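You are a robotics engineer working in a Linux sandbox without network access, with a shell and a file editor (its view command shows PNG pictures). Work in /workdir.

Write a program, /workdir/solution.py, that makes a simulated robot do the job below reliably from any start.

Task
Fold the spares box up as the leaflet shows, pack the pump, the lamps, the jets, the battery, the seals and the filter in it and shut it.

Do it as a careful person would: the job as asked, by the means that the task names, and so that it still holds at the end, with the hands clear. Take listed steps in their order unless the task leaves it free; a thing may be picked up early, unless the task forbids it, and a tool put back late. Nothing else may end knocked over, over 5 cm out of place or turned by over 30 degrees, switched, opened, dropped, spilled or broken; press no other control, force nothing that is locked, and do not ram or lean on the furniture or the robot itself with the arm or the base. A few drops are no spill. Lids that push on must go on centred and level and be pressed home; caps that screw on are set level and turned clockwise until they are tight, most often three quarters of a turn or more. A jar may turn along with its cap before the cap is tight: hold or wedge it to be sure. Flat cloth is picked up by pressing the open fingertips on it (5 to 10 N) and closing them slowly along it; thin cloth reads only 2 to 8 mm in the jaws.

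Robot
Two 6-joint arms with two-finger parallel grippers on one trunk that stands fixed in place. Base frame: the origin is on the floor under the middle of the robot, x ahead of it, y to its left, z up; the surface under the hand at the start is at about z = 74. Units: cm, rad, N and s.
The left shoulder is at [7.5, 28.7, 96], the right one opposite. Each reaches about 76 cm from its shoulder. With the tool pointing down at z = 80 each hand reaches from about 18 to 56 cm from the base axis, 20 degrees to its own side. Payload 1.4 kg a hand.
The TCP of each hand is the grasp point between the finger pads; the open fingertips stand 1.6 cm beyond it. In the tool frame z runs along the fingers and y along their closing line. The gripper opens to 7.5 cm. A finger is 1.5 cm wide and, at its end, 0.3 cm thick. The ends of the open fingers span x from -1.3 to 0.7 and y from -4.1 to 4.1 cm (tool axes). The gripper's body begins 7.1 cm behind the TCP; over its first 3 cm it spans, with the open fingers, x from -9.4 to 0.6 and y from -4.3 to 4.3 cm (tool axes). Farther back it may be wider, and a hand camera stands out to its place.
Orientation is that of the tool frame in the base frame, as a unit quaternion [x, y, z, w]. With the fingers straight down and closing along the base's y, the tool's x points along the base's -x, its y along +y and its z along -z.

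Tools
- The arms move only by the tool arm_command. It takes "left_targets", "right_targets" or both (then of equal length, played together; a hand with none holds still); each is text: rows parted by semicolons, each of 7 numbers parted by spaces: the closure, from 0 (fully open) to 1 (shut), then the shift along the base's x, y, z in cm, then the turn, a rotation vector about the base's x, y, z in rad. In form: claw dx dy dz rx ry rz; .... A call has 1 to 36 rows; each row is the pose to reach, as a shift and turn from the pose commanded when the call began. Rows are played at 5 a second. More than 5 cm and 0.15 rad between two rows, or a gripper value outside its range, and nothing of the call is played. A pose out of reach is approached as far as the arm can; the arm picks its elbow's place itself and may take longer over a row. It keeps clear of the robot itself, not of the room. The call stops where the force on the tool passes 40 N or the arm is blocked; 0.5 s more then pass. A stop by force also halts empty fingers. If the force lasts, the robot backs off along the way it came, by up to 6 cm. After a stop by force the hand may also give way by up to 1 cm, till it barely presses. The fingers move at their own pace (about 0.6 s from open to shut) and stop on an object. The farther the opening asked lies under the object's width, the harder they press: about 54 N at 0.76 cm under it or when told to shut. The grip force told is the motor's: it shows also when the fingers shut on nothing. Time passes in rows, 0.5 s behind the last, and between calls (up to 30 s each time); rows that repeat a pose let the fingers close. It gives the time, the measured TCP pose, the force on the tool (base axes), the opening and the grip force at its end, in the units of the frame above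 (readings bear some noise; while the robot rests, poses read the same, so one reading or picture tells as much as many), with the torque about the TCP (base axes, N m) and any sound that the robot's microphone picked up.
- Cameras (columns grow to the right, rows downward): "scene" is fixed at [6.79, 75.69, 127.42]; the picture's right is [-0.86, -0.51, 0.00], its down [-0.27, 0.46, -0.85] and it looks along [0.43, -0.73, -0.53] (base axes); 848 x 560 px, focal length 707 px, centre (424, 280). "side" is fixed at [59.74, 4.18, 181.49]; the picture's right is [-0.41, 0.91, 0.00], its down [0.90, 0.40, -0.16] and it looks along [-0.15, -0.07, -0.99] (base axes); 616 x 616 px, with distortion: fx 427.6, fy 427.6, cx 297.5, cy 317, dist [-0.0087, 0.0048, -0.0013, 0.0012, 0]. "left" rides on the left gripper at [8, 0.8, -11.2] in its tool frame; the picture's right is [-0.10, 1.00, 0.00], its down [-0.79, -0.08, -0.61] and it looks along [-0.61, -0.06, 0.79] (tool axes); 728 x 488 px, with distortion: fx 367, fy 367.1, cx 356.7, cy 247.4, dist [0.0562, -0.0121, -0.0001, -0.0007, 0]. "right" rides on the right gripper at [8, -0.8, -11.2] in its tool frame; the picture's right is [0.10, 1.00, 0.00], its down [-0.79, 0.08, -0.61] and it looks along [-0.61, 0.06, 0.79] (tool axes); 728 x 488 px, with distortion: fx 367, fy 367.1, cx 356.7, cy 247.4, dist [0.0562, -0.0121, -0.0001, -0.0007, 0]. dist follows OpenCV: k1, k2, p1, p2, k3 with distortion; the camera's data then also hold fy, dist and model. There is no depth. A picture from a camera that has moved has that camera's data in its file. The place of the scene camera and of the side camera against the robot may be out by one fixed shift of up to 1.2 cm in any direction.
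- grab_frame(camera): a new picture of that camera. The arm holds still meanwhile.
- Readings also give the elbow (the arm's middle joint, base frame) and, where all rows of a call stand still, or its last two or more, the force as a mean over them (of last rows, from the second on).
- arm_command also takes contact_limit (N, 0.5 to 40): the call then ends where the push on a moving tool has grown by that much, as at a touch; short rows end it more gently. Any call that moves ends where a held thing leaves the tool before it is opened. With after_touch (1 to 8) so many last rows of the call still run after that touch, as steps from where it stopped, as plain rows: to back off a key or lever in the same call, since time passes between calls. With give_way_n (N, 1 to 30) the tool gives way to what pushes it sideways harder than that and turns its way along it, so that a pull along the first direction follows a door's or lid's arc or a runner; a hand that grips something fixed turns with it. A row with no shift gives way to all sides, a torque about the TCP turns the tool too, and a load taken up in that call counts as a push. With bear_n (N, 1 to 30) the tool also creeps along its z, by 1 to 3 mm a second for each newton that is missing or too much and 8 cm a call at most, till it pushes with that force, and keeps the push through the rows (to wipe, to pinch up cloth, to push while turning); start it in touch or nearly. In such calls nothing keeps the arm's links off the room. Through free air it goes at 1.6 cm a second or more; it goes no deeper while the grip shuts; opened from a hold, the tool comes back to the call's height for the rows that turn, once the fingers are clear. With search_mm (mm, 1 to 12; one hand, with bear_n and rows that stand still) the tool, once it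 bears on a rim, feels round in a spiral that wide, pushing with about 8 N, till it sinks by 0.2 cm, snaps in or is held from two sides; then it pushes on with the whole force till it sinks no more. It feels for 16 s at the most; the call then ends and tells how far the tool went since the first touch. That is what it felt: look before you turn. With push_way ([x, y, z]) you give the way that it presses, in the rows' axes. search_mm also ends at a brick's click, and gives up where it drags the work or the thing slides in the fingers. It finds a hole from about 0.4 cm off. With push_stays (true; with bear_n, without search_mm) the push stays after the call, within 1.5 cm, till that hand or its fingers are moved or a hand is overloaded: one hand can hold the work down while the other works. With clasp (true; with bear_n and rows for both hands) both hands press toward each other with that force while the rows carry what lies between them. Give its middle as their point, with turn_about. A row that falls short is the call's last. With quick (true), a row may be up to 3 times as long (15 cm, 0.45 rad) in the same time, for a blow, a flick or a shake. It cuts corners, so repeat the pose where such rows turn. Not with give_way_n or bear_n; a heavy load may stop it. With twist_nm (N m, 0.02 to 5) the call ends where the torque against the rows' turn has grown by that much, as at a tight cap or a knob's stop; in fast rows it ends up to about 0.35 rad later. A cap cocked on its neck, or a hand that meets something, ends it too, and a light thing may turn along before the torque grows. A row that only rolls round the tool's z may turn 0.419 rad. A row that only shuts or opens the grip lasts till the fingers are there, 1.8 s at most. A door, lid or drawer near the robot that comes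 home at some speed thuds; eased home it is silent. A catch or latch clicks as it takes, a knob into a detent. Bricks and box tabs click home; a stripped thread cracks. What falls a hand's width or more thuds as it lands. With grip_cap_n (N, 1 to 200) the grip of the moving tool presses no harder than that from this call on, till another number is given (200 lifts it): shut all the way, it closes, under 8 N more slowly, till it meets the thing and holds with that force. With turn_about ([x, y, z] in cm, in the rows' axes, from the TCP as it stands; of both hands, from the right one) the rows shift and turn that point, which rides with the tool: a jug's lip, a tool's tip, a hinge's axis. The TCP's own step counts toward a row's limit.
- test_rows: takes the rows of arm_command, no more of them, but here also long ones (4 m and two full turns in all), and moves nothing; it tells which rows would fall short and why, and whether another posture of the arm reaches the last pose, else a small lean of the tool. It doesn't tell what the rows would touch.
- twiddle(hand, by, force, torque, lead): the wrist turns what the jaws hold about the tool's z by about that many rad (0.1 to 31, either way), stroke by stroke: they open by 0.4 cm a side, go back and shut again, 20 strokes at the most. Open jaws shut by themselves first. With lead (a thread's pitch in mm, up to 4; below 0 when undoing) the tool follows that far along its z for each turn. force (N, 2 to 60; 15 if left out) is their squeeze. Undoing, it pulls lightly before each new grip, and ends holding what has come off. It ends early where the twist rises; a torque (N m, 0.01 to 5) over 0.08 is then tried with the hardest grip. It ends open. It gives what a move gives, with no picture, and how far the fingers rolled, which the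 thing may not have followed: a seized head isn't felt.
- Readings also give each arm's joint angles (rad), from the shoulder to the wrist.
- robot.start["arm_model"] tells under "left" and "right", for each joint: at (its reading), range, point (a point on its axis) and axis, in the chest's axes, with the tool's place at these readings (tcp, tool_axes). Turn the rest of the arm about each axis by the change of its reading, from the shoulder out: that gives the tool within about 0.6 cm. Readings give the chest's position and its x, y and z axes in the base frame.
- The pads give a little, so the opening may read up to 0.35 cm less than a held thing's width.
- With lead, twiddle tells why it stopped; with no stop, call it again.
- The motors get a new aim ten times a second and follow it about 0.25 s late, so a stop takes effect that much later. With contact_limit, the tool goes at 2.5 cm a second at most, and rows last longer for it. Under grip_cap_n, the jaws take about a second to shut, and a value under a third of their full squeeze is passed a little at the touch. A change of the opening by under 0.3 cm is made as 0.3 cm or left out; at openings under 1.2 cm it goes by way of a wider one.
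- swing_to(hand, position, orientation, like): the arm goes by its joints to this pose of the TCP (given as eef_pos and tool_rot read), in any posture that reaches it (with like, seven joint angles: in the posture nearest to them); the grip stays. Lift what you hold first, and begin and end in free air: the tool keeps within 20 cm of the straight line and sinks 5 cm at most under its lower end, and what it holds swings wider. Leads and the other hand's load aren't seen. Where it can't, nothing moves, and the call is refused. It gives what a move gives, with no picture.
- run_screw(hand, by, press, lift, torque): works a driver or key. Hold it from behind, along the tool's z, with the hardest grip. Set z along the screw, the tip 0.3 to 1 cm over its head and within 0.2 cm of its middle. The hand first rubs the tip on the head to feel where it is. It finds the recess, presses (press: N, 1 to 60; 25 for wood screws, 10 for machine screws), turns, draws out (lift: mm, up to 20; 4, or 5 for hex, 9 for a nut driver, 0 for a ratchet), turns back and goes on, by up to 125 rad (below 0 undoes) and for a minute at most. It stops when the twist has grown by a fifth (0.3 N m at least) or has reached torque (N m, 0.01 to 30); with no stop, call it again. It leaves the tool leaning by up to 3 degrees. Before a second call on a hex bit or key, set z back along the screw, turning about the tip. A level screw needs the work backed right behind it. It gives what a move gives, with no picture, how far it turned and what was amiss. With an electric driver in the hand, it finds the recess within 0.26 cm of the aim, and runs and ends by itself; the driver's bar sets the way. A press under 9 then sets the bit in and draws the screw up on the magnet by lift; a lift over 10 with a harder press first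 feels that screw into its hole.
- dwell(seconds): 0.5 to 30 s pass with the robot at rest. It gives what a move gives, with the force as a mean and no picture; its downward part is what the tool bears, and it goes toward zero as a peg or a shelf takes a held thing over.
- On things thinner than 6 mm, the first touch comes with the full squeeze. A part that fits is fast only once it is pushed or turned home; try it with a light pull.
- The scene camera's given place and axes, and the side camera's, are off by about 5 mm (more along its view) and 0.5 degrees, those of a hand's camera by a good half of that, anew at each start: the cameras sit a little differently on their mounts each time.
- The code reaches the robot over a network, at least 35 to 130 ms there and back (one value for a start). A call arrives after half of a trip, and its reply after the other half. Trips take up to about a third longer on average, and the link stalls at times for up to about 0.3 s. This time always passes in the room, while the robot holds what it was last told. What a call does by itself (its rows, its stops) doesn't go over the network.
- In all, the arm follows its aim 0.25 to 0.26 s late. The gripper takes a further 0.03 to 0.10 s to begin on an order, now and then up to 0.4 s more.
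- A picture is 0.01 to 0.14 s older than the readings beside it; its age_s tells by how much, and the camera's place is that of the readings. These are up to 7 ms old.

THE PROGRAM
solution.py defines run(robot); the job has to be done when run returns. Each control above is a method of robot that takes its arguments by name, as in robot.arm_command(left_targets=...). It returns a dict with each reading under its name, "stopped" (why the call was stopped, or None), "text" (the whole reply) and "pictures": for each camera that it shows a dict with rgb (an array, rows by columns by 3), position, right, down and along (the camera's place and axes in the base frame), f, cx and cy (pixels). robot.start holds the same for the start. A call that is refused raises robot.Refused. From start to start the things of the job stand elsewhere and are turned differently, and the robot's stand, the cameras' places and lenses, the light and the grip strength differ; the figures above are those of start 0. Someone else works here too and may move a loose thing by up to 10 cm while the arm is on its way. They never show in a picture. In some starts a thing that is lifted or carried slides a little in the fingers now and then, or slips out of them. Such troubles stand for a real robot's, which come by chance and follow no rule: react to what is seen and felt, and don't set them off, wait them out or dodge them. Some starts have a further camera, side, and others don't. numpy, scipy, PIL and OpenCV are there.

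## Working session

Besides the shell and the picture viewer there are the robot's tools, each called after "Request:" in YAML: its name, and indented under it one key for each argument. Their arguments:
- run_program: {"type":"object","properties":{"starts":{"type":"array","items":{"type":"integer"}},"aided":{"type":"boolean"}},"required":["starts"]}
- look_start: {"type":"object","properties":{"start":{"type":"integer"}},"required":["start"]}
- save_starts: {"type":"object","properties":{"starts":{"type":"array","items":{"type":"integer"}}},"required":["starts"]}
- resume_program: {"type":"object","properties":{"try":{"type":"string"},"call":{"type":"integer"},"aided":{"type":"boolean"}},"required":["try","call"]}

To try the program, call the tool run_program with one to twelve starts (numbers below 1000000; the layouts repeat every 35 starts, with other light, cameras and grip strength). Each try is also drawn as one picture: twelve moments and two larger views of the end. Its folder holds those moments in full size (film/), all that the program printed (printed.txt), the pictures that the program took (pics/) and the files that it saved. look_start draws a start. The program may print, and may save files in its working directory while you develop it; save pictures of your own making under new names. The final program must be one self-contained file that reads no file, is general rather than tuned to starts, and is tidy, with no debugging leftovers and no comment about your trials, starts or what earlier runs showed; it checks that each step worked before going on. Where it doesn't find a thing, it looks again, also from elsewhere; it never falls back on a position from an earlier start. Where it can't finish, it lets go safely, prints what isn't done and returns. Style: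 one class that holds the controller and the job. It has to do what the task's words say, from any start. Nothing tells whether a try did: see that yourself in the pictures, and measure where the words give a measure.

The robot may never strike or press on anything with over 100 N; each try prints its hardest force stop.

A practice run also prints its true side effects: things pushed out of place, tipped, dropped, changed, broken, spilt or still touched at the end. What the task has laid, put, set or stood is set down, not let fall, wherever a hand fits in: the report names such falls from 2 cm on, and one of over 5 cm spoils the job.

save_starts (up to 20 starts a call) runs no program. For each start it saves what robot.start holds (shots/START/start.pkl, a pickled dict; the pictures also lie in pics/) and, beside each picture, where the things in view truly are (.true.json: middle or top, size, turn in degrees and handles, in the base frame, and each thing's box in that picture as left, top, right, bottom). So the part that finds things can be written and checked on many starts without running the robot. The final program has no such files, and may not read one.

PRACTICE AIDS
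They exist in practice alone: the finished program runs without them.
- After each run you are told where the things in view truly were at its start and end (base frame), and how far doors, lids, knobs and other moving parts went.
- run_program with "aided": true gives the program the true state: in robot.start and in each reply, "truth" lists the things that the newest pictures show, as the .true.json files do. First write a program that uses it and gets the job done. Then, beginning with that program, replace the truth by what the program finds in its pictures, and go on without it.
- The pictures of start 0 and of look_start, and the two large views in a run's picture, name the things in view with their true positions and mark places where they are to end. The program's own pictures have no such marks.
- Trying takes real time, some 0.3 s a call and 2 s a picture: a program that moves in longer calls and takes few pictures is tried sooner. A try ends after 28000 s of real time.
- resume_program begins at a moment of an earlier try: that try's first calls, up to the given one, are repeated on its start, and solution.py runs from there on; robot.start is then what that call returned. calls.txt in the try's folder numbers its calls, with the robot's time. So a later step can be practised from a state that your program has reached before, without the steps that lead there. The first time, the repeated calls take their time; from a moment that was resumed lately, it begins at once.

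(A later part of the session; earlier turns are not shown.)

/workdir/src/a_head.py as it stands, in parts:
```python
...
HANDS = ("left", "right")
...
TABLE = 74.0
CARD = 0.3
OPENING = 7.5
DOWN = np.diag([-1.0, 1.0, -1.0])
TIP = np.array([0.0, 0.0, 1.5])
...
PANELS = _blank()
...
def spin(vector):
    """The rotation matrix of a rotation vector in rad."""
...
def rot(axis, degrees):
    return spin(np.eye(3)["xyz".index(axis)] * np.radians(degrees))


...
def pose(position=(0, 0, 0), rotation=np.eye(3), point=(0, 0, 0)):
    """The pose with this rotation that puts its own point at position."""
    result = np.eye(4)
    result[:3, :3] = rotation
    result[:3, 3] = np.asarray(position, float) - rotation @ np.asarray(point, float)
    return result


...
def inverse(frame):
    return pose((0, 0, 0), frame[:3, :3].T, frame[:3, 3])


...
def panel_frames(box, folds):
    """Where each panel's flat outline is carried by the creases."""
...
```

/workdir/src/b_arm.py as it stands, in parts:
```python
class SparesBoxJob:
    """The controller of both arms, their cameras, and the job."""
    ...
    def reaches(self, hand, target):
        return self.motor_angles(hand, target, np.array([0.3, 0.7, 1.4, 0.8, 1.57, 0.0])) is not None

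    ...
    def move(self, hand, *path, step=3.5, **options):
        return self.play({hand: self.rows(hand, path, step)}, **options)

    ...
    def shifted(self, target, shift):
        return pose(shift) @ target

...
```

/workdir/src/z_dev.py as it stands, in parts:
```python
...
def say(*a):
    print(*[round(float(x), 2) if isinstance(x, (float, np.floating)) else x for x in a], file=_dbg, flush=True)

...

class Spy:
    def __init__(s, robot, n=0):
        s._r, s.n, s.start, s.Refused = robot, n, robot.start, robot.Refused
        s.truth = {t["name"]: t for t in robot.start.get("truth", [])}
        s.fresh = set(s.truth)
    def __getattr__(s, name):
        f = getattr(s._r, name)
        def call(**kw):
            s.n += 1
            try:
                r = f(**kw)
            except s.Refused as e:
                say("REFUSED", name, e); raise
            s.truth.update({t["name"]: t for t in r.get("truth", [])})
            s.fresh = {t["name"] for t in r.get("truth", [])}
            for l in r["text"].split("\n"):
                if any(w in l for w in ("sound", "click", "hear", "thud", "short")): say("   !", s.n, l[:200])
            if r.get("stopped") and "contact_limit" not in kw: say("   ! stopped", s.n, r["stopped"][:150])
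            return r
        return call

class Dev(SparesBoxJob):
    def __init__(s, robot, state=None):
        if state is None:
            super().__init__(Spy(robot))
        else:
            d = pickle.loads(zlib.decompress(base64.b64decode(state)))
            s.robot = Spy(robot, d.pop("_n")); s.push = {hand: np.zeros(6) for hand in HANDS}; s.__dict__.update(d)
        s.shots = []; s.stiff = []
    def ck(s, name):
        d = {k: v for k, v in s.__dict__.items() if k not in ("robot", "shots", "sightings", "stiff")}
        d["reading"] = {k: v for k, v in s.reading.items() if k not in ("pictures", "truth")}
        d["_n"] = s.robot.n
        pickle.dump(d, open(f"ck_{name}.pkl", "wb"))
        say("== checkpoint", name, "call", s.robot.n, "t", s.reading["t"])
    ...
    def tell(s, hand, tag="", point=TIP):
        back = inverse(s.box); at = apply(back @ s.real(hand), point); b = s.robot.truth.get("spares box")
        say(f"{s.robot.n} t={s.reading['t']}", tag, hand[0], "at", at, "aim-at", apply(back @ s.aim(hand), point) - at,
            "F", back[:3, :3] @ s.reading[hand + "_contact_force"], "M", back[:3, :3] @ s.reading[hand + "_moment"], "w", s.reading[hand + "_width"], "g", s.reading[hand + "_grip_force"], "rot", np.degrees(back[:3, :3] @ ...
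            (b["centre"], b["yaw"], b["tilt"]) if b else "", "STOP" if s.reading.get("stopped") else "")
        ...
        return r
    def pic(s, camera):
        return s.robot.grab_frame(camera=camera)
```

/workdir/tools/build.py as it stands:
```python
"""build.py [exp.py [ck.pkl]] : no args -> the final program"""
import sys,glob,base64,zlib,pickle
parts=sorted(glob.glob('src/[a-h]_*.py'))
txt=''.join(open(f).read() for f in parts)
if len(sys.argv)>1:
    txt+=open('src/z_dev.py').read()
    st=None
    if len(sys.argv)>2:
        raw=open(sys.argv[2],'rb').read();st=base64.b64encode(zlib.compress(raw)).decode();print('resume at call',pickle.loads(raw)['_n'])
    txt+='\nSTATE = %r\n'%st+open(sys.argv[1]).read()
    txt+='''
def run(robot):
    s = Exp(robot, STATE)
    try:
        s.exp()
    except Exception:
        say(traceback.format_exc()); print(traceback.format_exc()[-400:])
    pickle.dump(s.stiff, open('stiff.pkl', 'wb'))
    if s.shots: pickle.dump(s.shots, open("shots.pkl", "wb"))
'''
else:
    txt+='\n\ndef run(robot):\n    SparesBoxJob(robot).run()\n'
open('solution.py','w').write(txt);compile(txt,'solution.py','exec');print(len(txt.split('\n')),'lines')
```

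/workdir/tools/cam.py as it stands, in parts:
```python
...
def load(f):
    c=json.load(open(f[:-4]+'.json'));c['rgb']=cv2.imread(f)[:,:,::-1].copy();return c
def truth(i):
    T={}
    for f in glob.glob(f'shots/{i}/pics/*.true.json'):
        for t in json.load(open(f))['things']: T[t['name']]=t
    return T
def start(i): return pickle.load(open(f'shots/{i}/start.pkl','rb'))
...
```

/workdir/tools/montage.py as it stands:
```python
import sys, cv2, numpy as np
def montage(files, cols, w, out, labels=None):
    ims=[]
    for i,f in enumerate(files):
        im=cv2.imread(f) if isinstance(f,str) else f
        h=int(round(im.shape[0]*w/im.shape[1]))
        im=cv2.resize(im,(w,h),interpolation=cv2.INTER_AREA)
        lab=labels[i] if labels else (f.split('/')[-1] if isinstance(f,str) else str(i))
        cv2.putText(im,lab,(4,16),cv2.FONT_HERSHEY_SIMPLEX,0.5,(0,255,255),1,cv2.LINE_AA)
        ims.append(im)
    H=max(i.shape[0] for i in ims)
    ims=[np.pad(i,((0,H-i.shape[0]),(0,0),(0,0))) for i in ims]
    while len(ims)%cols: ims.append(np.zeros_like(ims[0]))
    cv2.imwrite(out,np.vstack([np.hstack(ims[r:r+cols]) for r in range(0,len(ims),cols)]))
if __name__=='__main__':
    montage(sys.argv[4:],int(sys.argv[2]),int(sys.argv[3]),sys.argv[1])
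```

```bash
cd /workdir; cat $(ls -d runs/*|tail -1)/dbg.txt | cut -c1-230
```

```text
--- (10.15, -5) [[0, 16], [24], [34]] 22 12 0.3
36 t=50.5 press r at [15.39 -4.94 -0.13] aim-at [-0.22 -0.27  0.07] F [ 0.64  1.72 22.4 ] M [-0.08  0.8   0.  ] w 6.92 g 14.0 rot [ 0.8 -0.7 -0. ] |  | ([34.9, 1.3, 74.1], -9.0, 0) 
37 t=51.5 pos r at [15.39 -4.94 -0.13] aim-at [-0.22 -0.27  0.07] F [ 0.89  1.45 21.9 ] M [-0.11  0.79 -0.05] w 6.92 g 13.3 rot [ 0.8 -0.7 -0. ] |  | ([34.9, 1.3, 74.1], -9.0, 0) 
38 t=53.1 up16 r at [15.06 -4.82  1.95] aim-at [-0.01 -0.31 -0.08] F [ 0.47  0.88 16.1 ] M [-0.03  0.79  0.  ] w 6.81 g 6.9 rot [0.5 0.1 0. ] | S+=20 | ([34.9, 1.3, 74.1], -9.0, 0) 
39 t=54.1 up24 r at [14.65 -4.92  2.81] aim-at [-0.02 -0.26 -0.1 ] F [-2.05  0.8  19.4 ] M [ 0.    0.64 -0.02] w 6.66 g 0.0 rot [ 0.4 -0.1 -0.1] | S+=4 | ([34.9, 1.3, 74.1], -9.0, 0) 
40 t=55.1 up34 r at [14.   -5.01  3.75] aim-at [-0.01 -0.17 -0.06] F [-1.05  0.24 17.6 ] M [ 0.02  0.44 -0.01] w 6.63 g 0.1 rot [ 0.6  0.2 -0.2] | S+=4 | ([34.9, 1.3, 74.1], -9.0, 0) 
42 t=56.9 open r at [14.43 -5.44  5.93] aim-at [0.05 0.44 0.09] F [-0.23  0.17 -1.3 ] M [ 0.03 -0.02  0.04] w 7.49 g 0.0 rot [-1.4 -0.3 -0.3] | S+=4 | ([34.9, 1.3, 74.1], -9.0, 0) 
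--- (10.15, -5) [[0, 16], [24], [34]] 22 12 0.3
45 t=62.5 press r at [15.41 -4.79 -0.13] aim-at [-0.26 -0.42  0.08] F [-0.8   0.58 22.3 ] M [-0.03  0.4  -0.04] w 6.89 g 10.1 rot [ 0.7 -0.5  0.1] | S+=4 | ([34.9, 1.3, 74.1], -9.0, 0) 
46 t=64.0 pos r at [15.39 -4.8  -0.09] aim-at [-0.25 -0.42  0.03] F [ 1.74  1.18 22.3 ] M [-0.07  0.72 -0.02] w 6.86 g 17.0 rot [ 0.9 -0.6  0.1] | S+=4 | ([34.9, 1.3, 74.1], -9.0, 0) 
47 t=65.5 up16 r at [15.17 -4.84  1.95] aim-at [-0.17 -0.29 -0.1 ] F [-0.26  1.68 18.3 ] M [ 0.02  0.59 -0.02] w 6.55 g 0.0 rot [ 0.5 -0.4 -0.1] | S+=4 | ([34.9, 1.3, 74.1], -9.0, 0) 
48 t=66.5 up24 r at [14.59 -4.74  2.81] aim-at [-0.2  -0.44 -0.2 ] F [-0.44  0.24 16.6 ] M [0.01 0.53 0.  ] w 6.55 g 0.1 rot [ 0.9 -0.6 -0.1] | S+=4 | ([34.9, 1.3, 74.1], -9.0, 0) 
49 t=67.5 up34 r at [14.02 -4.86  3.77] aim-at [-0.12 -0.33 -0.14] F [-0.75  0.9  17.6 ] M [0.01 0.45 0.06] w 6.53 g 0.1 rot [ 0.7 -0.3 -0.1] | S+=4 | ([34.9, 1.3, 74.1], -9.0, 0) 
51 t=69.2 open r at [14.45 -5.33  5.69] aim-at [-0.02  0.33  0.3 ] F [ 0.33 -0.15 -0.1 ] M [ 0.   -0.03 -0.03] w 7.49 g 0.0 rot [-1.1 -0.5 -0.3] | S+=4 | ([34.9, 1.3, 74.1], -9.0, 0) 
--- (10.15, -5) [[0, 16], [24], [34]] 22 12 0.3
54 t=74.7 press r at [15.46 -4.87 -0.03] aim-at [-0.34 -0.34 -0.03] F [ 0.9   2.06 22.  ] M [-0.09  0.73 -0.12] w 6.84 g 16.6 rot [ 0.5 -0.7  0. ] | S+=5 | ([34.9, 1.3, 74.1], -9.0, 0) 
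   ! stopped 55 stopped in row 1 (right hand): the force on the tool passed its limit at 40 N (the readings are from after the stop); the commanded pose is now the me
55 t=75.3 pos r at [15.2  -5.06  0.64] aim-at [0. 0. 0.] F [ 1.12 -0.03  0.  ] M [0.02 0.02 0.  ] w 6.45 g 0.0 rot [0. 0. 0.] | S+=6 | ([34.6, 1.3, 74.2], -9.0, 0) STOP
56 t=77.9 up16 r at [14.99 -5.    1.83] aim-at [-0.4  -0.14 -0.08] F [ 0.15  1.64 18.3 ] M [ 0.03  0.58 -0.04] w 6.42 g 0.1 rot [ 0.4 -0.9 -0.1] | S+=6 | ([34.6, 1.3, 74.1], -9.0, 0) 
57 t=79.0 up24 r at [14.49 -4.87  2.72] aim-at [-0.22 -0.31 -0.16] F [-2.27 -0.35 18.5 ] M [ 0.08  0.54 -0.06] w 6.4 g 0.0 rot [ 0.6 -1.3  0.2] | S+=6 | ([34.6, 1.3, 74.1], -9.0, 0) 
58 t=80.0 up34 r at [14.01 -4.94  3.76] aim-at [-0.24 -0.25 -0.21] F [-1.93 -0.6  19.3 ] M [0.02 0.53 0.06] w 6.37 g 0.2 rot [ 0.  -1.2  0.1] | S+=6 | ([34.6, 1.3, 74.1], -9.0, 0) 
60 t=81.8 open r at [14.5  -5.29  4.9 ] aim-at [-0.14  0.29  1.05] F [-0.19  0.58 -1.5 ] M [-0.01 -0.06  0.02] w 7.49 g 0.0 rot [-1.1 -0.7  0.5] | S+=6 | ([34.6, 1.3, 74.1], -9.0, 0) 
--- (10.15, -5) [[0, 16], [24], [34]] 22 12 0.3
63 t=87.2 press r at [15.18 -4.65 -0.08] aim-at [-0.28 -0.57  0.04] F [ 0.86  1.65 24.4 ] M [-0.11  0.86 -0.06] w 6.4 g 7.0 rot [ 1.1 -0.5  0.1] | S+=6 | ([34.7, 1.3, 74.1], -9.0, 0) 
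64 t=88.2 pos r at [15.19 -4.66 -0.02] aim-at [-0.32 -0.56 -0.02] F [ 0.88  2.16 24.6 ] M [-0.1   0.82 -0.09] w 6.34 g 15.6 rot [ 1.1 -0.6  0. ] | S+=6 | ([34.7, 1.3, 74.1], -9.0, 0) 
65 t=89.8 up16 r at [14.72 -4.64  1.81] aim-at [-0.24 -0.5  -0.08] F [ 0.87  1.55 19.8 ] M [-0.09  0.8   0.06] w 6.21 g 8.9 rot [ 0.8 -0.3  0.1] | S+=26 | ([34.7, 1.3, 74.1], -9.0, 0) 
66 t=90.8 up24 r at [14.31 -4.61  2.6 ] aim-at [-0.24 -0.57 -0.11] F [-0.76  1.   19.5 ] M [-0.03  0.79  0.02] w 6.14 g 3.3 rot [ 0.7 -0.3  0.1] | S+=35 | ([34.7, 1.3, 74.1], -9.0, 0) 
67 t=91.7 up34 r at [13.73 -4.8   3.47] aim-at [-0.18 -0.39 -0.06] F [-2.87 -0.44 22.7 ] M [0.03 0.56 0.03] w 6.01 g 0.1 rot [ 0.3 -0.3  0.1] | S+=14 | ([34.7, 1.3, 74.1], -9.0, 0) 
69 t=93.5 open r at [14.4  -4.86  4.87] aim-at [-0.15 -0.14  1.01] F [ 0.09  2.04 -0.7 ] M [-0.04 -0.06  0.01] w 7.49 g 0.1 rot [-0.5 -0.5  0.6] | S+=14 | ([34.7, 1.3, 74.1], -9.0, 0) 
72 t=101.1 press l at [0.27 6.31 0.78] aim-at [-0.57 -0.2  -0.41] F [-1.22  0.72 16.1 ] M [ 0.02 -0.04  0.03] w 0.0 g 46.2 rot [ 0.1 -0.5  0.1] | S+=14 | ([34.7, 1.3, 74.1], -9.0, 0) 
== checkpoint pried call 72 t 101.1
73 t=103.6 down r at [16.59 -4.7   0.23] aim-at [-0.39 -0.3  -0.22] F [-2.7  -2.85  3.3 ] M [ 0.   -0.14 -0.04] w 7.49 g 0.0 rot [ 0.9 -0.8 -0.2] | S+=14 | ([34.7, 1.3, 74.1], -9.0, 0) 
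74 t=104.8 in r at [16.42 -4.65  0.28] aim-at [-1.92 -0.35 -0.28] F [ 0.65 -2.23  2.5 ] M [ 0.03 -0.15  0.  ] w 7.49 g 0.1 rot [ 1.6 -3.3 -0.5] | S+=14 | ([34.7, 1.3, 74.1], -9.0, 0) 
75 t=105.8 in r at [15.69 -4.57  0.26] aim-at [-2.19 -0.43 -0.06] F [ 3.12 -0.53  1.3 ] M [ 0.02 -0.11  0.  ] w 7.49 g 0.0 rot [ 1.3 -4.1 -0.2] | S+=14 | ([34.7, 1.3, 74.1], -9.0, 0) 
76 t=106.6 a15 r at [15.12 -4.78  0.34] aim-at [-1.74 -0.22  0.52] F [1.3 0.1 0.6] M [-0.04 -0.1   0.03] w 7.49 g 0.0 rot [ 0.8 -2.9 -0.1] | S+=14 | ([34.7, 1.3, 74.1], -9.0, 0) 
77 t=107.3 a30 r at [14.55 -4.87  0.91] aim-at [-1.47 -0.13  0.76] F [ 2.74  2.55 -2.  ] M [-0.07 -0.01  0.  ] w 7.49 g 0.0 rot [ 0.5 -2.5 -0. ] | S+=20 | ([34.6, 1.3, 74.1], -9.0, 0) 
78 t=108.1 a45 r at [14.25 -4.91  1.58] aim-at [-1.66 -0.09  0.8 ] F [ 3.06 -0.13 -1.3 ] M [-0.02  0.04 -0.02] w 7.49 g 0.2 rot [ 0.7 -2.7 -0.1] | S+=29 | ([34.6, 1.3, 74.1], -9.0, 0) 
79 t=108.9 a60 r at [13.9  -4.92  2.03] aim-at [-1.97 -0.08  0.9 ] F [ 4.2   0.35 -1.6 ] M [0.04 0.05 0.02] w 7.49 g 0.3 rot [ 0.9 -3.1 -0.3] | S+=34 | ([34.6, 1.3, 74.1], -9.0, 0) 
81 t=110.2 top75 r at [13.54 -4.9   2.98] aim-at [-2.21 -0.1   1.  ] F [ 4.15 -0.67 -1.8 ] M [0.02 0.02 0.01] w 7.49 g 0.0 rot [ 1.1 -3.7 -0.2] | S+=42 | ([34.6, 1.3, 74.2], -9.0, 0) 
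83 t=111.9 back r at [14.66 -4.76  1.83] aim-at [-1.15 -0.24  0.49] F [-1.36 -2.34  0.1 ] M [-0.01 -0.04 -0.04] w 7.49 g 0.1 rot [ 0.5 -3.1 -0.2] | S+=22 | ([34.6, 1.3, 74.1], -9.0, 0) 
85 t=114.1 top90 r at [13.33 -4.73  3.69] aim-at [-3.03 -0.27  0.46] F [ 4.46 -0.02 -1.4 ] M [ 0.01 -0.01 -0.02] w 7.49 g 0.3 rot [ 1.6 -5.4 -0.4] | S+=45 | ([34.6, 1.3, 74.1], -9.0, 0) 
87 t=116.2 back r at [14.77 -4.74  1.82] aim-at [-1.08 -0.26  0.2 ] F [-0.88 -0.84 -0.5 ] M [ 0.   -0.01 -0.04] w 7.49 g 0.2 rot [ 0.5 -2.7 -0.1] | S+=21 | ([34.6, 1.3, 74.1], -9.0, 0) 
89 t=119.4 top110 r at [12.87 -4.73  4.12] aim-at [-3.95 -0.27 -0.16] F [ 6.08 -0.68  0.1 ] M [ 0.03 -0.1  -0.05] w 7.49 g 0.1 rot [ 1.7 -7.4 -0.8] | S+=51 | ([34.6, 1.3, 74.1], -9.0, 0) 
91 t=121.9 back r at [14.69 -4.72  1.83] aim-at [-1.   -0.28  0.19] F [-0.81 -0.02  0.2 ] M [ 0.02 -0.06  0.01] w 7.49 g 0.1 rot [ 0.3 -2.8 -0.3] | S+=23 | ([34.6, 1.3, 74.1], -9.0, 0) 
93 t=125.9 top130 r at [12.2  -4.6   4.09] aim-at [-4.51 -0.4  -0.78] F [ 4.89 -0.86  0.8 ] M [-0.01 -0.13 -0.04] w 7.49 g 0.4 rot [ 2.3 -8.6 -1.1] | S+=59 | ([34.6, 1.3, 74.1], -9.0, 0) 
95 t=128.8 back r at [14.42 -4.73  1.79] aim-at [-0.73 -0.27  0.23] F [-0.8  -0.73 -0.5 ] M [-0.03 -0.02 -0.02] w 7.49 g 0.0 rot [ 0.5 -1.9 -0. ] | S+=30 | ([34.6, 1.3, 74.1], -9.0, 0) 
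97 t=133.6 top150 r at [10.91 -4.24  3.16] aim-at [-4.15 -0.76 -0.88] F [ 3.6  -0.35  2.4 ] M [ 0.03 -0.12 -0.04] w 7.49 g 0.1 rot [ 2.5 -8.2 -0.9] | S+=74 | ([34.6, 1.3, 74.1], -9.0, 0) 
99 t=136.9 back r at [13.95 -4.78  1.73] aim-at [-0.26 -0.22  0.29] F [-2.25 -1.16 -0.3 ] M [ 0.01 -0.04 -0.01] w 7.49 g 0.1 rot [ 0.3 -1.2  0. ] | S+=39 | ([34.6, 1.3, 74.1], -9.0, 0) 
101 t=147.5  r at [10.38 -4.35  2.51] aim-at [-0.35 -0.18  0.33] F [-0.89 -0.14 -0.4 ] M [ 0.   -0.01  0.  ] w 7.49 g 0.0 rot [ 0.3 -1.2 -0.1] | S+=39 | ([34.6, 1.3, 74.1], -9.0, 0) 
```

```bash
cd /workdir; cat tools/t1.py | head -30; cat > tools/off.py <<'EOF'
"""offline access to the library"""
import glob,pickle,numpy as np
np.set_printoptions(precision=2,suppress=True,linewidth=200)
exec(''.join(open(f).read() for f in sorted(glob.glob('/workdir/src/[a-h]_*.py'))))
class Fake:
    def __init__(s,n): s.start=pickle.load(open(f'/workdir/shots/{n}/start.pkl','rb'))
def job(n=10): return SparesBoxJob(Fake(n))
EOF
cat > tmp/r1.py <<'EOF'
exec(open('/workdir/tools/off.py').read())
j=job()
for h in HANDS: print(h,np.degrees(j.chain[h]['range']).round().tolist(), j.chain[h]['points'])
# pinch & roll: crease direction psi (outward normal heading), crease at (x,y)
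def ok(h,x,y,psi,alpha,lean,flip):
    u=rot('z',psi)@np.array([1,0,0.]);ax=np.cross(u,(0,0,1))
    R0=rot('z',psi+90*flip)@rot('y',-lean)@DOWN
    R=spin(ax*np.radians(alpha-90))@R0
    p=np.array([x,y,74.15])+spin(ax*np.radians(alpha))@u*2.5
    return j.reaches(h,pose(p,R,TIP))
for psi in (0,180,-90,90):
  print('outward',psi)
  for x in (22,28,34,40,46,52):
    row=''
    for y in (-24,-16,-8,0,8):
        best=(0,0,0)
        for flip in (1,-1):
            for lean in (0,15,30):
                a=0
                for alpha in range(90,161,10):
                    if not ok('right',x,y,psi,alpha,lean,flip):break
                    a=alpha
                if a>best[0]:best=(a,flip,lean)
        row+='%4d/%2d/%2d '%best
    print(x,row)
EOF
python3 tmp/r1.py
```

```text
import sys,time; sys.path.insert(0,'tools')
from cam import start,truth,pickle,glob
exec(''.join(open(f).read() for f in ['src/a_head.py','src/b_arm.py','src/c_see.py']))
np.set_printoptions(precision=2,suppress=True,linewidth=170)
class R:
    def __init__(s,st): s.start=st
if __name__=='__main__':
  s=start(1);J=SparesBoxJob(R(s))
  t=time.time();V=[J.view(c,s['pictures'][c]) for c in s['pictures']];print(time.time()-t)
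  J.box=J.find_blank(V);print(J.box[:3,3],heading(J.box),time.time()-t)
  log=pickle.load(open('runs/007_start1/log.pkl','rb'));S=[]
  for tag,cam,c,r,tr in log:
    J.reading=r
    if cam in HANDS and r[cam+'_width']>7:
        v=J.view(cam,c);n=J.fit_fingers(v);g=gap(J.lens_error[cam],np.eye(4));print(cam,n,J.mount[cam][:3,:3]@g[:3],np.degrees(g[3:]))
  for tag,cam,c,r,tr in log:
    J.reading=r;v=J.view(cam,c);t=time.time()
    a=J.locate_view(v,J.box,np.array([1,1,1,.05,.05,.05]))
    print(cam,a is not None,round(time.time()-t,2),end='; ')
    if a:S.append(a)
  t=time.time();print(J.calibrate(S).std(1),time.time()-t)
  print(J.box[:3,3],heading(J.box),{h:np.degrees(J.arm_error[h]) for h in HANDS})
left [[-148.0, 173.0], [-88.0, 118.0], [2.0, 175.0], [-88.0, 88.0], [2.0, 178.0], [-118.0, 118.0]] [[  5.99  29.99  91.91]
 [  7.77  29.09  96.  ]
 [ 11.41  27.25 122.08]
 [ 33.78  15.95 124.99]
 [ 37.33  14.16 117.6 ]
 [ 33.8   15.91 114.06]]
right [[-148.0, 173.0], [-88.0, 118.0], [2.0, 175.0], [-88.0, 88.0], [2.0, 178.0], [-118.0, 118.0]] [[  5.99 -30.01  91.91]
 [  7.72 -31.02  96.  ]
 [ 17.43 -36.72 119.88]
 [ 39.18 -49.48 119.21]
 [ 42.67 -51.53 111.86]
 [ 39.28 -49.6  108.28]]
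outward 0
22  110/ 1/ 0  160/ 1/ 0  160/ 1/ 0  160/ 1/ 0  160/ 1/ 0 
28  120/ 1/ 0  160/ 1/ 0  160/ 1/ 0  160/ 1/ 0  160/ 1/ 0 
34  140/ 1/ 0  150/ 1/ 0  160/ 1/ 0  160/ 1/ 0  160/ 1/ 0 
40  140/ 1/ 0  150/ 1/ 0  160/ 1/ 0  160/ 1/ 0  160/ 1/15 
46  150/ 1/ 0  160/ 1/ 0  160/ 1/ 0  160/ 1/ 0  160/ 1/30 
52  160/-1/30  160/ 1/ 0  160/ 1/ 0  160/ 1/30    0/ 0/ 0 
outward 180
22  150/ 1/ 0  150/-1/15  150/-1/15  150/-1/30  150/-1/30 
28  140/ 1/ 0  140/ 1/ 0  140/-1/30  140/-1/30  140/-1/30 
34  130/ 1/ 0  130/ 1/ 0  130/-1/30  130/-1/30  120/-1/30 
40  120/ 1/ 0  120/ 1/ 0  120/-1/30  120/-1/30  110/-1/30 
46  110/ 1/ 0  110/ 1/ 0  110/-1/30  100/-1/15  100/-1/30 
52  100/ 1/ 0  100/ 1/ 0  100/-1/30   90/-1/30    0/ 0/ 0 
outward -90
22  160/ 1/ 0  160/ 1/30  140/ 1/15  130/ 1/30  110/ 1/ 0 
28  160/ 1/15  160/ 1/30  140/ 1/30  130/ 1/30  110/ 1/15 
34  160/ 1/15  160/ 1/30  140/ 1/30  130/ 1/30  110/ 1/30 
40  160/ 1/15  150/ 1/30  140/ 1/30  120/ 1/30  100/ 1/30 
46  160/ 1/30  150/ 1/30  140/ 1/30  120/ 1/30  100/ 1/30 
52  160/ 1/30  150/ 1/30  120/ 1/30  100/ 1/30   90/ 1/30 
outward 90
22  160/-1/ 0  160/-1/ 0  160/-1/ 0  160/-1/ 0  160/-1/ 0 
28  160/-1/ 0  160/-1/ 0  160/-1/ 0  160/-1/ 0  160/-1/ 0 
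34  160/-1/ 0  160/-1/ 0  160/-1/ 0  160/-1/ 0  160/-1/ 0 
40  160/-1/ 0  160/-1/ 0  160/-1/ 0  160/-1/ 0  160/-1/15 
46  160/-1/15  160/-1/ 0  160/-1/ 0  160/-1/15  160/-1/30 
52  160/-1/15  160/-1/ 0  160/-1/15  160/-1/15  160/-1/30 
```

```bash
cd /workdir; cat > src/d_fold.py <<'EOF'

    # ---------------------------------------------------------------- folding

    def hinge(self, name, along):
        """A crease's frame: x leads out over the flat panel, y along the crease, z off the parent."""
        parent, point, axis, _ = PANELS[name]
        axis, up = np.array([*axis, 0.0]), np.array([0, 0, 1.0])
        origin = np.array([*point, CARD / 2]) + along * abs(axis)
        return panel_frames(self.box, self.folds)[parent] @ pose(origin, np.c_[np.cross(up, axis), -axis, up])

    def straddle(self, hinge, length, angle, grip, roll=0.0, width=OPENING, press=0.0, lift=0.0):
        """The pose and push of a hand whose inner fingertip stands on the parent, the outer finger beyond the edge."""
        inward = np.array([0, -np.sign(grip[0, 1]) * width / 2, 0])
        foot = (length * np.cos(np.radians(angle)) + 0.5 - OPENING, 0, CARD / 2)
        target = hinge @ pose(foot, rot("y", -roll) @ grip, TIP + inward)
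        arm, down = target[:3, :3] @ inward, -hinge[:3, 2]
        return target, np.r_[(press - lift) * down, np.cross(arm, (press + lift) * down)]

    def pry(self, hand, hinge, length, angle, grip, roll, squeeze=14, press=24):
        """Raise a low flap: one fingertip holds its parent down, the other drags its edge up as the hand rolls."""
        start = self.straddle(hinge, length, angle, grip, -2.3)[0]
        self.move(hand, 0, self.shifted(start, (0, 0, 2 + length * np.sin(np.radians(angle)))))
        self.move(hand, self.shifted(start, (0, 0, -0.6)),
                  self.straddle(hinge, length, angle, grip, -2.3, OPENING, press - 4, -4), step=1.2)
        self.move(hand, 0.6, self.straddle(hinge, length, angle, grip, -2.3, 7.0, press - 4, -4), step=1, grip_cap_n=squeeze)
        self.tell(hand, 'squeezed')
        self.move(hand, self.straddle(hinge, length, angle, grip, roll, 6.5, press, 4), step=3)
        self.pic(hand);self.tell(hand, 'rolled')
        self.move(hand, 0, self.straddle(hinge, length, angle, grip, roll, 7.5, 8), self.straddle(hinge, length, angle, grip, roll / 2)[0],
                  self.shifted(start, (0, 0, 7)))

    def gripping(self, hinge, grip, angle, reach):
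        """The pose of a hand that pinches a flap from its free edge, the fingertips so far from the crease."""
        return hinge @ pose((0, 0, 0), rot("y", 90 - angle)) @ pose((0, 0, reach), grip, TIP)
EOF
cat > exp/x7.py <<'EOF'
class Exp(Dev):
    def now(s,n): return s.robot.truth['spares box '+n]['now']
    def exp(s):
        h='right';B=s.box;G=rot('z',90)@DOWN
        s.move(h,s.box@pose((12,-4,7),G,TIP));s.pic(h)
        H=s.hinge(('side',1),-4)
        for k in range(5):
            a=s.now('right side')
            if a>35:break
            s.pry(h,H,5.3,a,G,18 if a<3.5 else 42);s.pic(h);s.tell(h,'free')
        s.ck('pried')
        a=s.now('right side')
        T=s.straddle(H,5.3,a,G)[0]
        s.move(h,s.shifted(T,(0,0,5)),s.shifted(T,(0,0,-.3)),step=2);s.move(h,(T,(0,0,-10)),step=1);s.tell(h,'down')
        s.move(h,1,(s.gripping(H,G,90,0.15),(0,0,-10)),1,step=1,grip_cap_n=200);s.pic(h);s.tell(h,'pinch')
        s.move(h,(s.gripping(H,G,120,0.4),(0,0,-3)));s.pic(h);s.tell(h,'120')
        s.move(h,s.gripping(H,G,80,0.4),0.6,s.gripping(H,G,80,2.5));s.pic(h);s.tell(h,'open')
        for top in (135,145,152):
            a=s.now('right side')
            s.move(h,s.gripping(H,G,a,2.5),1);s.tell(h,'pinch')
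            s.move(h,*[(s.gripping(H,G,x,2.5),(0,0,-2)) for x in np.linspace(a,top,6)[1:]]);s.pic(h);s.tell(h,'top%d'%top)
            s.move(h,*[s.gripping(H,G,x,2.5) for x in np.linspace(top,85,6)[1:]],0.6);s.pic(h);s.tell(h,'open')
        s.move(h,s.gripping(H,G,90,9));s.pic(h);s.tell(h,'off')
        s.ck('side')
        s.reading=s.robot.dwell(seconds=30);s.pic(h);s.tell(h)
EOF
python3 tools/build.py exp/x7.py runs/010_start10/ck_cal.pkl
```

```text
resume at call 31
780 lines
```

Request:
resume_program:
  try: "runs/010_start10"
  call: 31
  aided: true

```text
start 10: the program ran to its end; ended at 99 s after 38 calls; force stops 0; side effects: none; picture: runs/025_start10/film.png
truly, at the start (base frame, cm): spares box middle [34.9, 1.3, 74.1], turned -9.0 degrees; pump middle [64.8, 42.1, 75.0], turned -92.0 degrees; spares box inside top [34.9, 1.5, 74.3], turned -9.0 degrees; lamps middle [21.8, 36.0, 74.8], turned 100.0 degrees; jets middle [48.6, 41.2, 74.9], turned -56.0 degrees; battery middle [47.7, -23.5, 75.0], turned -49.0 degrees; seals middle [22.6, -26.4, 74.8], turned 124.0 degrees; filter middle [32.2, -39.1, 75.0], turned -131.0 degrees; spares box left back ear middle [23.9, 13.9, 74.1], turned to 0.0 degrees (shut 90.0, open 0.0); spares box back wall middle [36.5, 12.0, 74.1], turned to -0.0 degrees (shut 90.0, open 0.0); spares box left lid wing middle [26.5, 24.3, 74.1], turned to 0.0 degrees (shut 90.0, open 0.0); spares box lid middle [38.1, 22.2, 74.1], turned to 0.0 degrees (shut 90.0, open 0.0); spares box left side middle [22.2, 3.3, 74.1], turned to 0.0 degrees (shut 90.0, open 0.0); spares box lid flap middle [39.6, 32.0, 74.1], turned to 0.0 degrees (shut 90.0, open 0.0); spares box right back ear middle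 [49.2, 10.0, 74.1], turned to 0.0 degrees (shut 90.0, open 0.0); spares box right lid wing middle [49.7, 20.8, 74.1], turned to 0.0 degrees (shut 90.0, open 0.0)
truly, at the end (base frame, cm): spares box middle [34.3, 1.8, 74.2], turned -9.0 degrees; pump middle [64.8, 42.1, 75.0], turned -92.0 degrees; spares box inside top [34.3, 2.0, 74.3], turned -9.0 degrees; lamps middle [21.8, 36.0, 74.8], turned 100.0 degrees; jets middle [48.6, 41.2, 74.9], turned -56.0 degrees; battery middle [47.7, -23.5, 75.0], turned -49.0 degrees; seals middle [22.6, -26.4, 74.8], turned 124.0 degrees; filter middle [32.2, -39.1, 75.0], turned -131.0 degrees; spares box right side middle [45.7, 0.1, 76.4], turned to 57.9 degrees (shut 90.0, open 0.0); spares box right front ear middle [44.1, -10.5, 76.4], turned to 0.1 degrees (shut 90.0, open 0.0); spares box front wall middle [32.6, -8.9, 74.2], turned to 0.6 degrees (shut 90.0, open 0.0); spares box wall top middle [32.2, -11.8, 74.2], turned to -0.0 degrees (shut 90.0, open 0.0); spares box right back ear middle [47.3, 10.7, 76.4], turned to 0.0 degrees (shut 90.0, open 0.0); spares box inner wall middle [31.8, -14.7, 74.2], turned to -0.0 degrees (shut 90.0, open 0.0); spares box left lid wing middle [25.8, 24.8, 74.2], turned to 0.0 degrees (shut 90.0, open 0.0); spares box lid flap middle [38.9, 32.5, 74.2], turned to 0.0 degrees (shut 90.0, open 0.0)
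truly, parts that move: spares box left back ear turns from 90 (shut) to 0 (open) degrees: 0 at the start, 0 to 0 on the way, 0 at the end; spares box back wall turns from 90 (shut) to 0 (open) degrees: -0 at the start, -1.1 to 0.1 on the way, -1.1 at the end; spares box left lid wing turns from 90 (shut) to 0 (open) degrees: 0 at the start, 0 to 0 on the way, 0 at the end; spares box lid turns from 90 (shut) to 0 (open) degrees: 0 at the start, 0 to 0 on the way, 0 at the end; spares box left side turns from 90 (shut) to 0 (open) degrees: 0 at the start, 0 to 0 on the way, 0 at the end; spares box lid flap turns from 90 (shut) to 0 (open) degrees: 0 at the start, 0 to 0 on the way, 0 at the end; spares box right back ear turns from 90 (shut) to 0 (open) degrees: 0 at the start, 0 to 0 on the way, 0 at the end; spares box right lid wing turns from 90 (shut) to 0 (open) degrees: 0 at the start, 0 to 0 on the way, 0 at the end
ll(h,'pinch')
    ~~~~~~^^^^^^^^^^^^^^^^^^^^^^^^^^^
  File "solution.py", line 365, in move
    return self.play({hand: self.rows(hand, path, step)}, **options)
                            ~~~~~~~~~^^^^^^^^^^^^^^^^^^
  File "solution.py", line 333, in rows
    raise Unfinished(f"the {hand} hand can't reach {np.round(target[:3, 3])}")
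<run_path>.Unfinished: the right hand can't reach [46. -5. 78.]
```

```bash
cd /workdir; cat $(ls -d runs/*|tail -1)/dbg.txt | cut -c1-230
```

```text
36 t=50.5 squeezed r at [11.95 -3.93  0.07] aim-at [-0.36 -0.4   0.02] F [-1.28 -0.2  23.4 ] M [-0.01  0.41 -0.04] w 6.97 g 13.0 rot [ 0.8 -0.9 -0.1] |  | ([34.9, 1.3, 74.1], -9.0, 0) 
38 t=52.5 rolled r at [10.85 -4.01  1.08] aim-at [ 0.33 -0.41  0.04] F [-2.12 -0.02 17.9 ] M [-0.    0.39  0.01] w 5.17 g 0.1 rot [ 0.9 -0.  -0. ] | S+=4 | ([35.0, 1.3, 74.1], -9.0, 0) 
40 t=55.3 free r at [12.03 -3.84  7.47] aim-at [ 0.17 -0.16 -0.32] F [-3.02 -2.69  0.  ] M [ 0.02 -0.06 -0.01] w 7.49 g 0.0 rot [ 0.2 -0.7 -0.1] | S+=4 | ([35.0, 1.3, 74.1], -9.0, 0) 
43 t=60.2 squeezed r at [11.98 -3.95  0.15] aim-at [-0.41 -0.38 -0.06] F [-0.36  0.35 23.9 ] M [-0.04  0.65 -0.06] w 7.15 g 9.6 rot [ 0.8 -1.  -0.1] | S+=5 | ([35.0, 1.3, 74.1], -9.0, 0) 
45 t=62.4 rolled r at [10.71 -3.9   2.14] aim-at [-0.05 -0.51  0.15] F [ 0.35  0.36 18.5 ] M [0.02 0.3  0.01] w 5.41 g 0.6 rot [ 1.8 -0.  -0.2] | S+=51 | ([34.5, 1.5, 74.1], -9.0, 0) 
47 t=65.6 free r at [12.2  -4.17  7.42] aim-at [-0.02  0.17 -0.27] F [-3.55 -2.57  0.4 ] M [ 0.02 -0.06 -0.03] w 7.46 g 0.0 rot [-0.  -0.4 -0.1] | S+=24 | ([34.3, 1.6, 74.2], -9.0, 0) 
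50 t=71.0 squeezed r at [11.36 -4.03  0.1 ] aim-at [-0.21 -0.29 -0.  ] F [-1.54 -2.46 23.9 ] M [ 0.03  0.65 -0.02] w 5.82 g 8.9 rot [ 0.6 -0.5 -0.1] | S+=24 | ([34.4, 1.6, 74.1], -9.0, 0) 
52 t=73.2 rolled r at [10.32 -4.04  1.82] aim-at [-0.1  -0.37  0.48] F [ 1.43 -0.08 15.8 ] M [ 0.08  0.25 -0.04] w 4.34 g 10.5 rot [ 2.   0.2 -0.7] | S+=71 | ([34.0, 1.8, 74.1], -10.0, 0) 
54 t=76.4 free r at [11.94 -3.94  7.36] aim-at [-0.2  -0.06 -0.21] F [-2.73 -3.96  0.  ] M [-0.01 -0.   -0.03] w 7.49 g 0.0 rot [ 0.  -0.5  0.1] | S+=32 | ([34.0, 1.8, 74.1], -10.0, 0) 
57 t=83.5 squeezed r at [10.46 -4.16  0.06] aim-at [ 0.31 -0.17  0.03] F [-1.52  1.99 24.3 ] M [-0.07  0.26 -0.18] w 4.29 g 8.5 rot [ 0.2  0.3 -0.5] | S+=47 | ([34.1, 1.8, 74.1], -10.0, 0) 
59 t=86.5 rolled r at [ 9.13 -4.25  1.25] aim-at [ 0.72 -0.15  1.05] F [-1.19 -0.79 17.8 ] M [ 0.2   0.12 -0.03] w 2.78 g 0.1 rot [ 1.7  1.9 -0.4] | S+=104 | ([34.1, 1.8, 74.1], -10.0, 0) 
61 t=89.8 free r at [11.47 -3.86  7.41] aim-at [-0.1  -0.14 -0.26] F [-2.25 -2.47 -0.3 ] M [ 0.   -0.02  0.  ] w 7.49 g 0.1 rot [-0.1 -0.2  0. ] | S+=53 | ([34.1, 1.8, 74.1], -10.0, 0) 
== checkpoint pried call 61 t 89.8
63 t=92.6 down r at [10.17 -3.89  0.37] aim-at [-0.1  -0.12 -0.07] F [ 1.77  0.98 12.7 ] M [-0.05  0.52 -0.08] w 7.46 g 0.0 rot [0.7 0.3 0.1] | S+=53 | ([34.1, 1.8, 74.1], -10.0, 0) 
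65 t=94.3 pinch r at [ 8.93 -4.06  0.42] aim-at [ 1.21  0.05 -0.12] F [-2.18  0.37 10.8 ] M [ 0.04  0.1  -0.18] w 0.21 g 59.9 rot [ 0.3  2.8 -0.6] | S+=87 | ([33.7, 1.9, 74.1], -10.0, 0) 
67 t=96.2 120 r at [ 8.69 -3.82  0.73] aim-at [ 1.26 -0.18 -0.24] F [2.19 4.18 9.7 ] M [-0.4   1.9  -0.69] w 0.23 g 60.5 rot [ 1.4  4.5 -0.4] | bk=-1 S+=112 fr=1 | ([33.7, 1.9, 74.3], -10.0, 1) 
69 t=98.6 open r at [10.47 -4.09  2.44] aim-at [0.11 0.09 0.17] F [ 2.6   3.44 -0.5 ] M [-0.02  0.01  0.  ] w 3.02 g 0.2 rot [-0.2 -0.1 -0.2] | bk?=-1 S+=58 fr=1 | ([34.3, 1.8, 74.2], -9.0, 0) 
Traceback (most recent call last):
  File "solution.py", line 775, in run
    s.exp()
    ~~~~~^^
  File "solution.py", line 765, in exp
    s.move(h,s.gripping(H,G,a,2.5),1);s.tell(h,'pinch')
    ~~~~~~^^^^^^^^^^^^^^^^^^^^^^^^^^^
  File "solution.py", line 365, in move
    return self.play({hand: self.rows(hand, path, step)}, **options)
                            ~~~~~~~~~^^^^^^^^^^^^^^^^^^
  File "solution.py", line 333, in rows
    raise Unfinished(f"the {hand} hand can't reach {np.round(target[:3, 3])}")
<run_path>.Unfinished: the right hand can't reach [46. -5. 78.]
```

```bash
cd /workdir; ls runs/025_start10/pics | grep png | tr '\n' ' '; python3 tools/montage.py tmp/m.png 3 560 runs/025_start10/pics/0{40,47,54,59,61,65}_right.png
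```

```text
042_right.png 048_right.png 050_right.png 056_right.png 059_right.png 065_right.png 068_right.png 074_right.png 077_right.png 081_right.png 084_right.png 086_right.png [ WARN:0@0.006] global loadsave.cpp:275 findDecoder imread_('runs/025_start10/pics/040_right.png'): can't open/read file: check file path/integrity
Traceback (most recent call last):
  File "/workdir/tools/montage.py", line 16, in <module>
    montage(sys.argv[4:],int(sys.argv[2]),int(sys.argv[3]),sys.argv[1])
    ~~~~~~~^^^^^^^^^^^^^^^^^^^^^^^^^^^^^^^^^^^^^^^^^^^^^^^^^^^^^^^^^^^^
  File "/workdir/tools/montage.py", line 6, in montage
    h=int(round(im.shape[0]*w/im.shape[1]))
                ^^^^^^^^
AttributeError: 'NoneType' object has no attribute 'shape'
```

View /workdir/tmp/m.png

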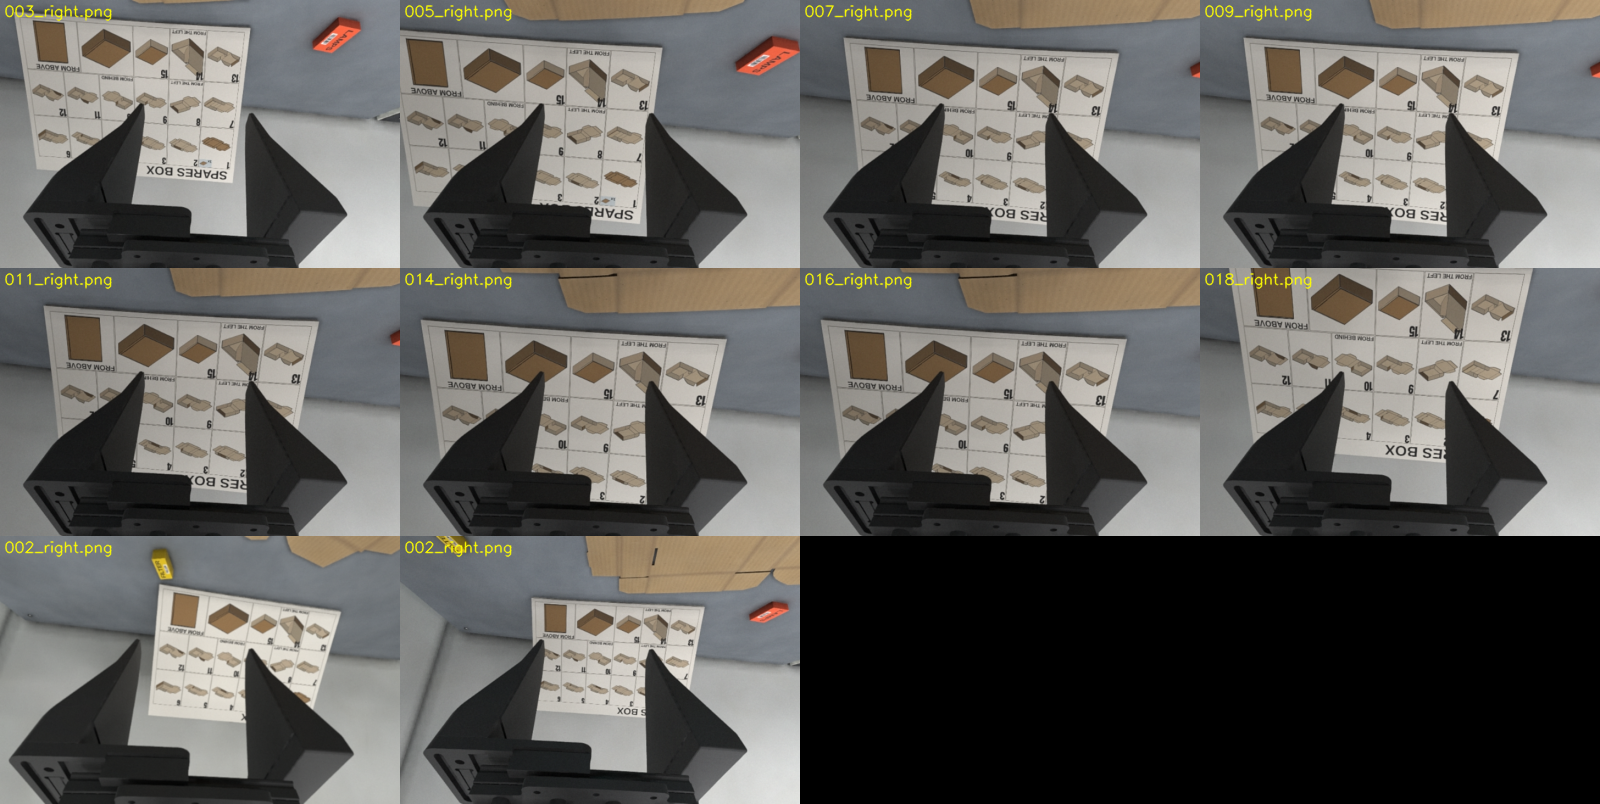

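```bash
cd /workdir; python3 tools/montage.py tmp/m.png 3 520 runs/025_start10/pics/0{50,59,74,77,81,86}_right.png
```

```text
(no output)
```

View /workdir/tmp/m.png

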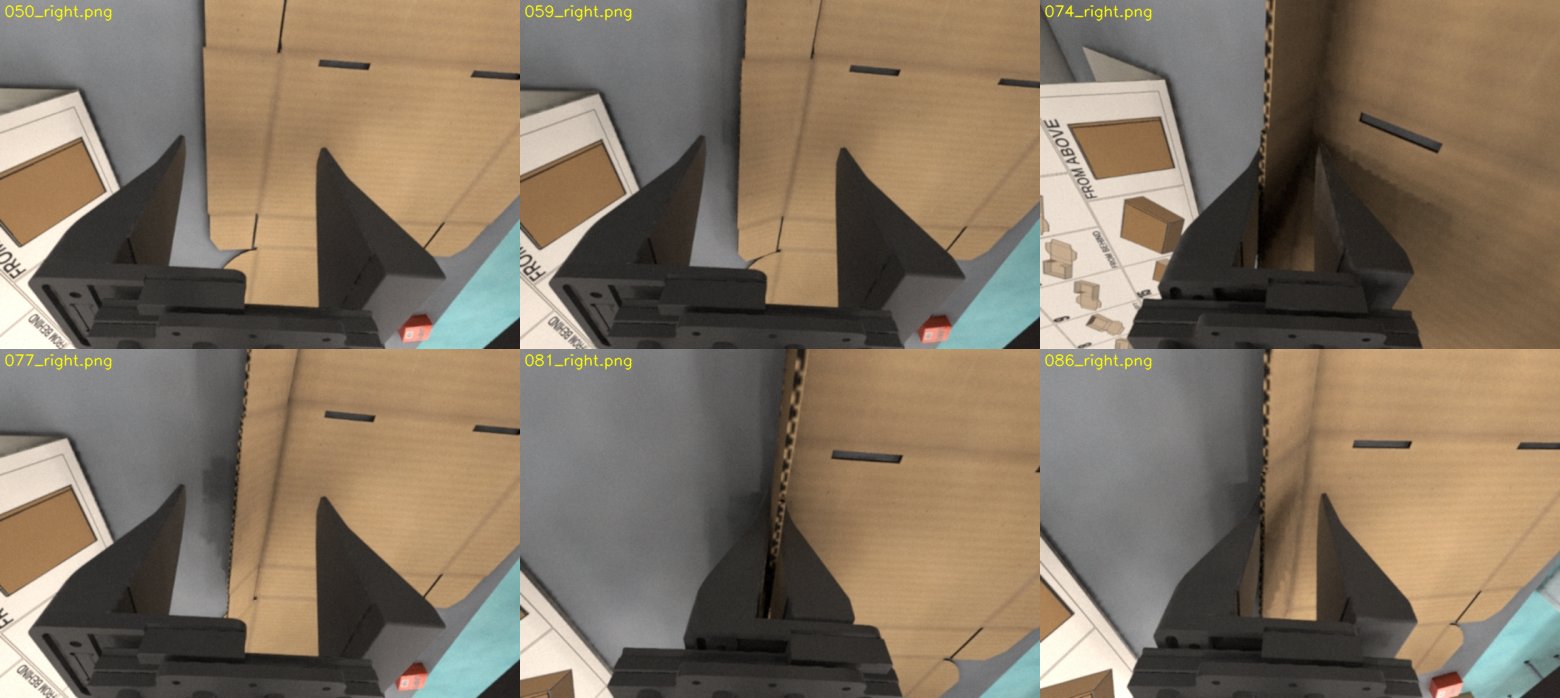

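```bash
cd /workdir; python3 - <<'EOF'
p='src/z_dev.py';t=open(p).read()
t=t.replace('''    def pic(s, camera):
        return s.robot.grab_frame(camera=camera)
''','''    def pic(s, camera):
        return s.robot.grab_frame(camera=camera)
    def true_box(s):
        b = s.robot.truth["spares box"]
        return pose((*b["centre"][:2], TABLE), rot("z", b["yaw"]))
    def true_folds(s):
        return {KEYS[k[11:]]: t["now"] for k, t in s.robot.truth.items() if "now" in t}
    def sync(s, *cameras):
        for c in cameras:
            r = s.pic(c)
            s.shots.append({"camera": c, "picture": {**r["pictures"][c], "rgb": np.asarray(r["pictures"][c]["rgb"], np.uint8)}, "state": s.state(), "truth": dict(s.robot.truth), "fresh": set(s.robot.fresh)})
        s.box = s.bias @ s.true_box(); s.folds.update(s.true_folds())
    def state(s):
        d = {k: v for k, v in s.__dict__.items() if k not in ("robot", "shots", "sightings", "stiff")}
        d["reading"] = {k: v for k, v in s.reading.items() if k not in ("pictures", "truth")}
        return pickle.loads(pickle.dumps(d))
''')
t=t.replace('''class Spy:''','''KEYS = {"right side": ("side", 1), "left side": ("side", -1), "right front ear": ("front ear", 1), "left front ear": ("front ear", -1),
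        "right back ear": ("back ear", 1), "left back ear": ("back ear", -1), "front wall": "front", "wall top": "top", "inner wall": "inner",
        "back wall": "back", "lid": "lid", "lid flap": "flap", "right lid wing": ("wing", 1), "left lid wing": ("wing", -1)}

class Spy:''')
t=t.replace('''        s.shots = []; s.stiff = []''','''        s.shots = []; s.stiff = []
        if "bias" not in s.__dict__: s.bias = s.box @ inverse(pose((34.9, 1.3, TABLE), rot("z", -9))) if state else np.eye(4)''')
open(p,'w').write(t)
EOF
cat > exp/x8.py <<'EOF'
class Exp(Dev):
    def exp(s):
        h='right';G=rot('z',90)@DOWN;N=('side',1)
        s.bias=np.eye(4)
        for top,hold in ((130,0),(130,0),(130,10),(150,0)):
            s.sync(h);H=s.hinge(N,-3);a=s.folds[N];say('rest',a)
            T=s.shifted(s.gripping(H,G,90,2.5),H[:3,0]*3.5*np.cos(np.radians(a)))
            s.move(h,0.2,s.shifted(T,(0,0,4)),T)
            s.move(h,1,s.gripping(H,G,90,2.5),1,grip_cap_n=200);s.tell(h,'pinch')
            s.move(h,*[(s.gripping(H,G,x,2.5),(0,0,-3)) for x in np.linspace(90,top,4)[1:]])
            if hold: s.reading=s.robot.dwell(seconds=hold)
            s.pic(h);s.tell(h,'top%d'%top)
            s.move(h,*[s.gripping(H,G,x,2.5) for x in np.linspace(top,85,4)[1:]],0.3,s.gripping(H,G,90,8))
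        s.sync(h);H=s.hinge(N,-3);a=s.folds[N];say('rest',a)
        s.ck('r80')
        L=5.3
        start=s.straddle(H,L,a,G)[0]
        s.move(h,0,s.shifted(start,(0,0,7)),s.shifted(start,(0,0,1)))
        s.move(h,s.shifted(start,(0,0,-.4)),s.straddle(H,L,a,G,10,7.5,24),step=1.2);s.tell(h,'down')
        s.move(h,s.straddle(H,L,a,G,45,7.5,26),step=3);s.tell(h,'rolled')
        for w in (5.5,4,3,2,1.4):
            s.move(h,1-w/7.5,s.straddle(H,L,a,G,45,w,26),1-w/7.5,step=1);s.pic(h);s.tell(h,'w')
        s.move(h,0,s.straddle(H,L,a,G,45,7.5,8),s.straddle(H,L,a,G,10)[0],s.shifted(start,(0,0,7)))
        s.sync(h,'scene');s.tell(h,'free')
        s.ck('side')
        s.reading=s.robot.dwell(seconds=30);s.pic(h);s.tell(h)
EOF
python3 tools/build.py exp/x8.py runs/025_start10/ck_pried.pkl
```

```text
resume at call 61
800 lines
```

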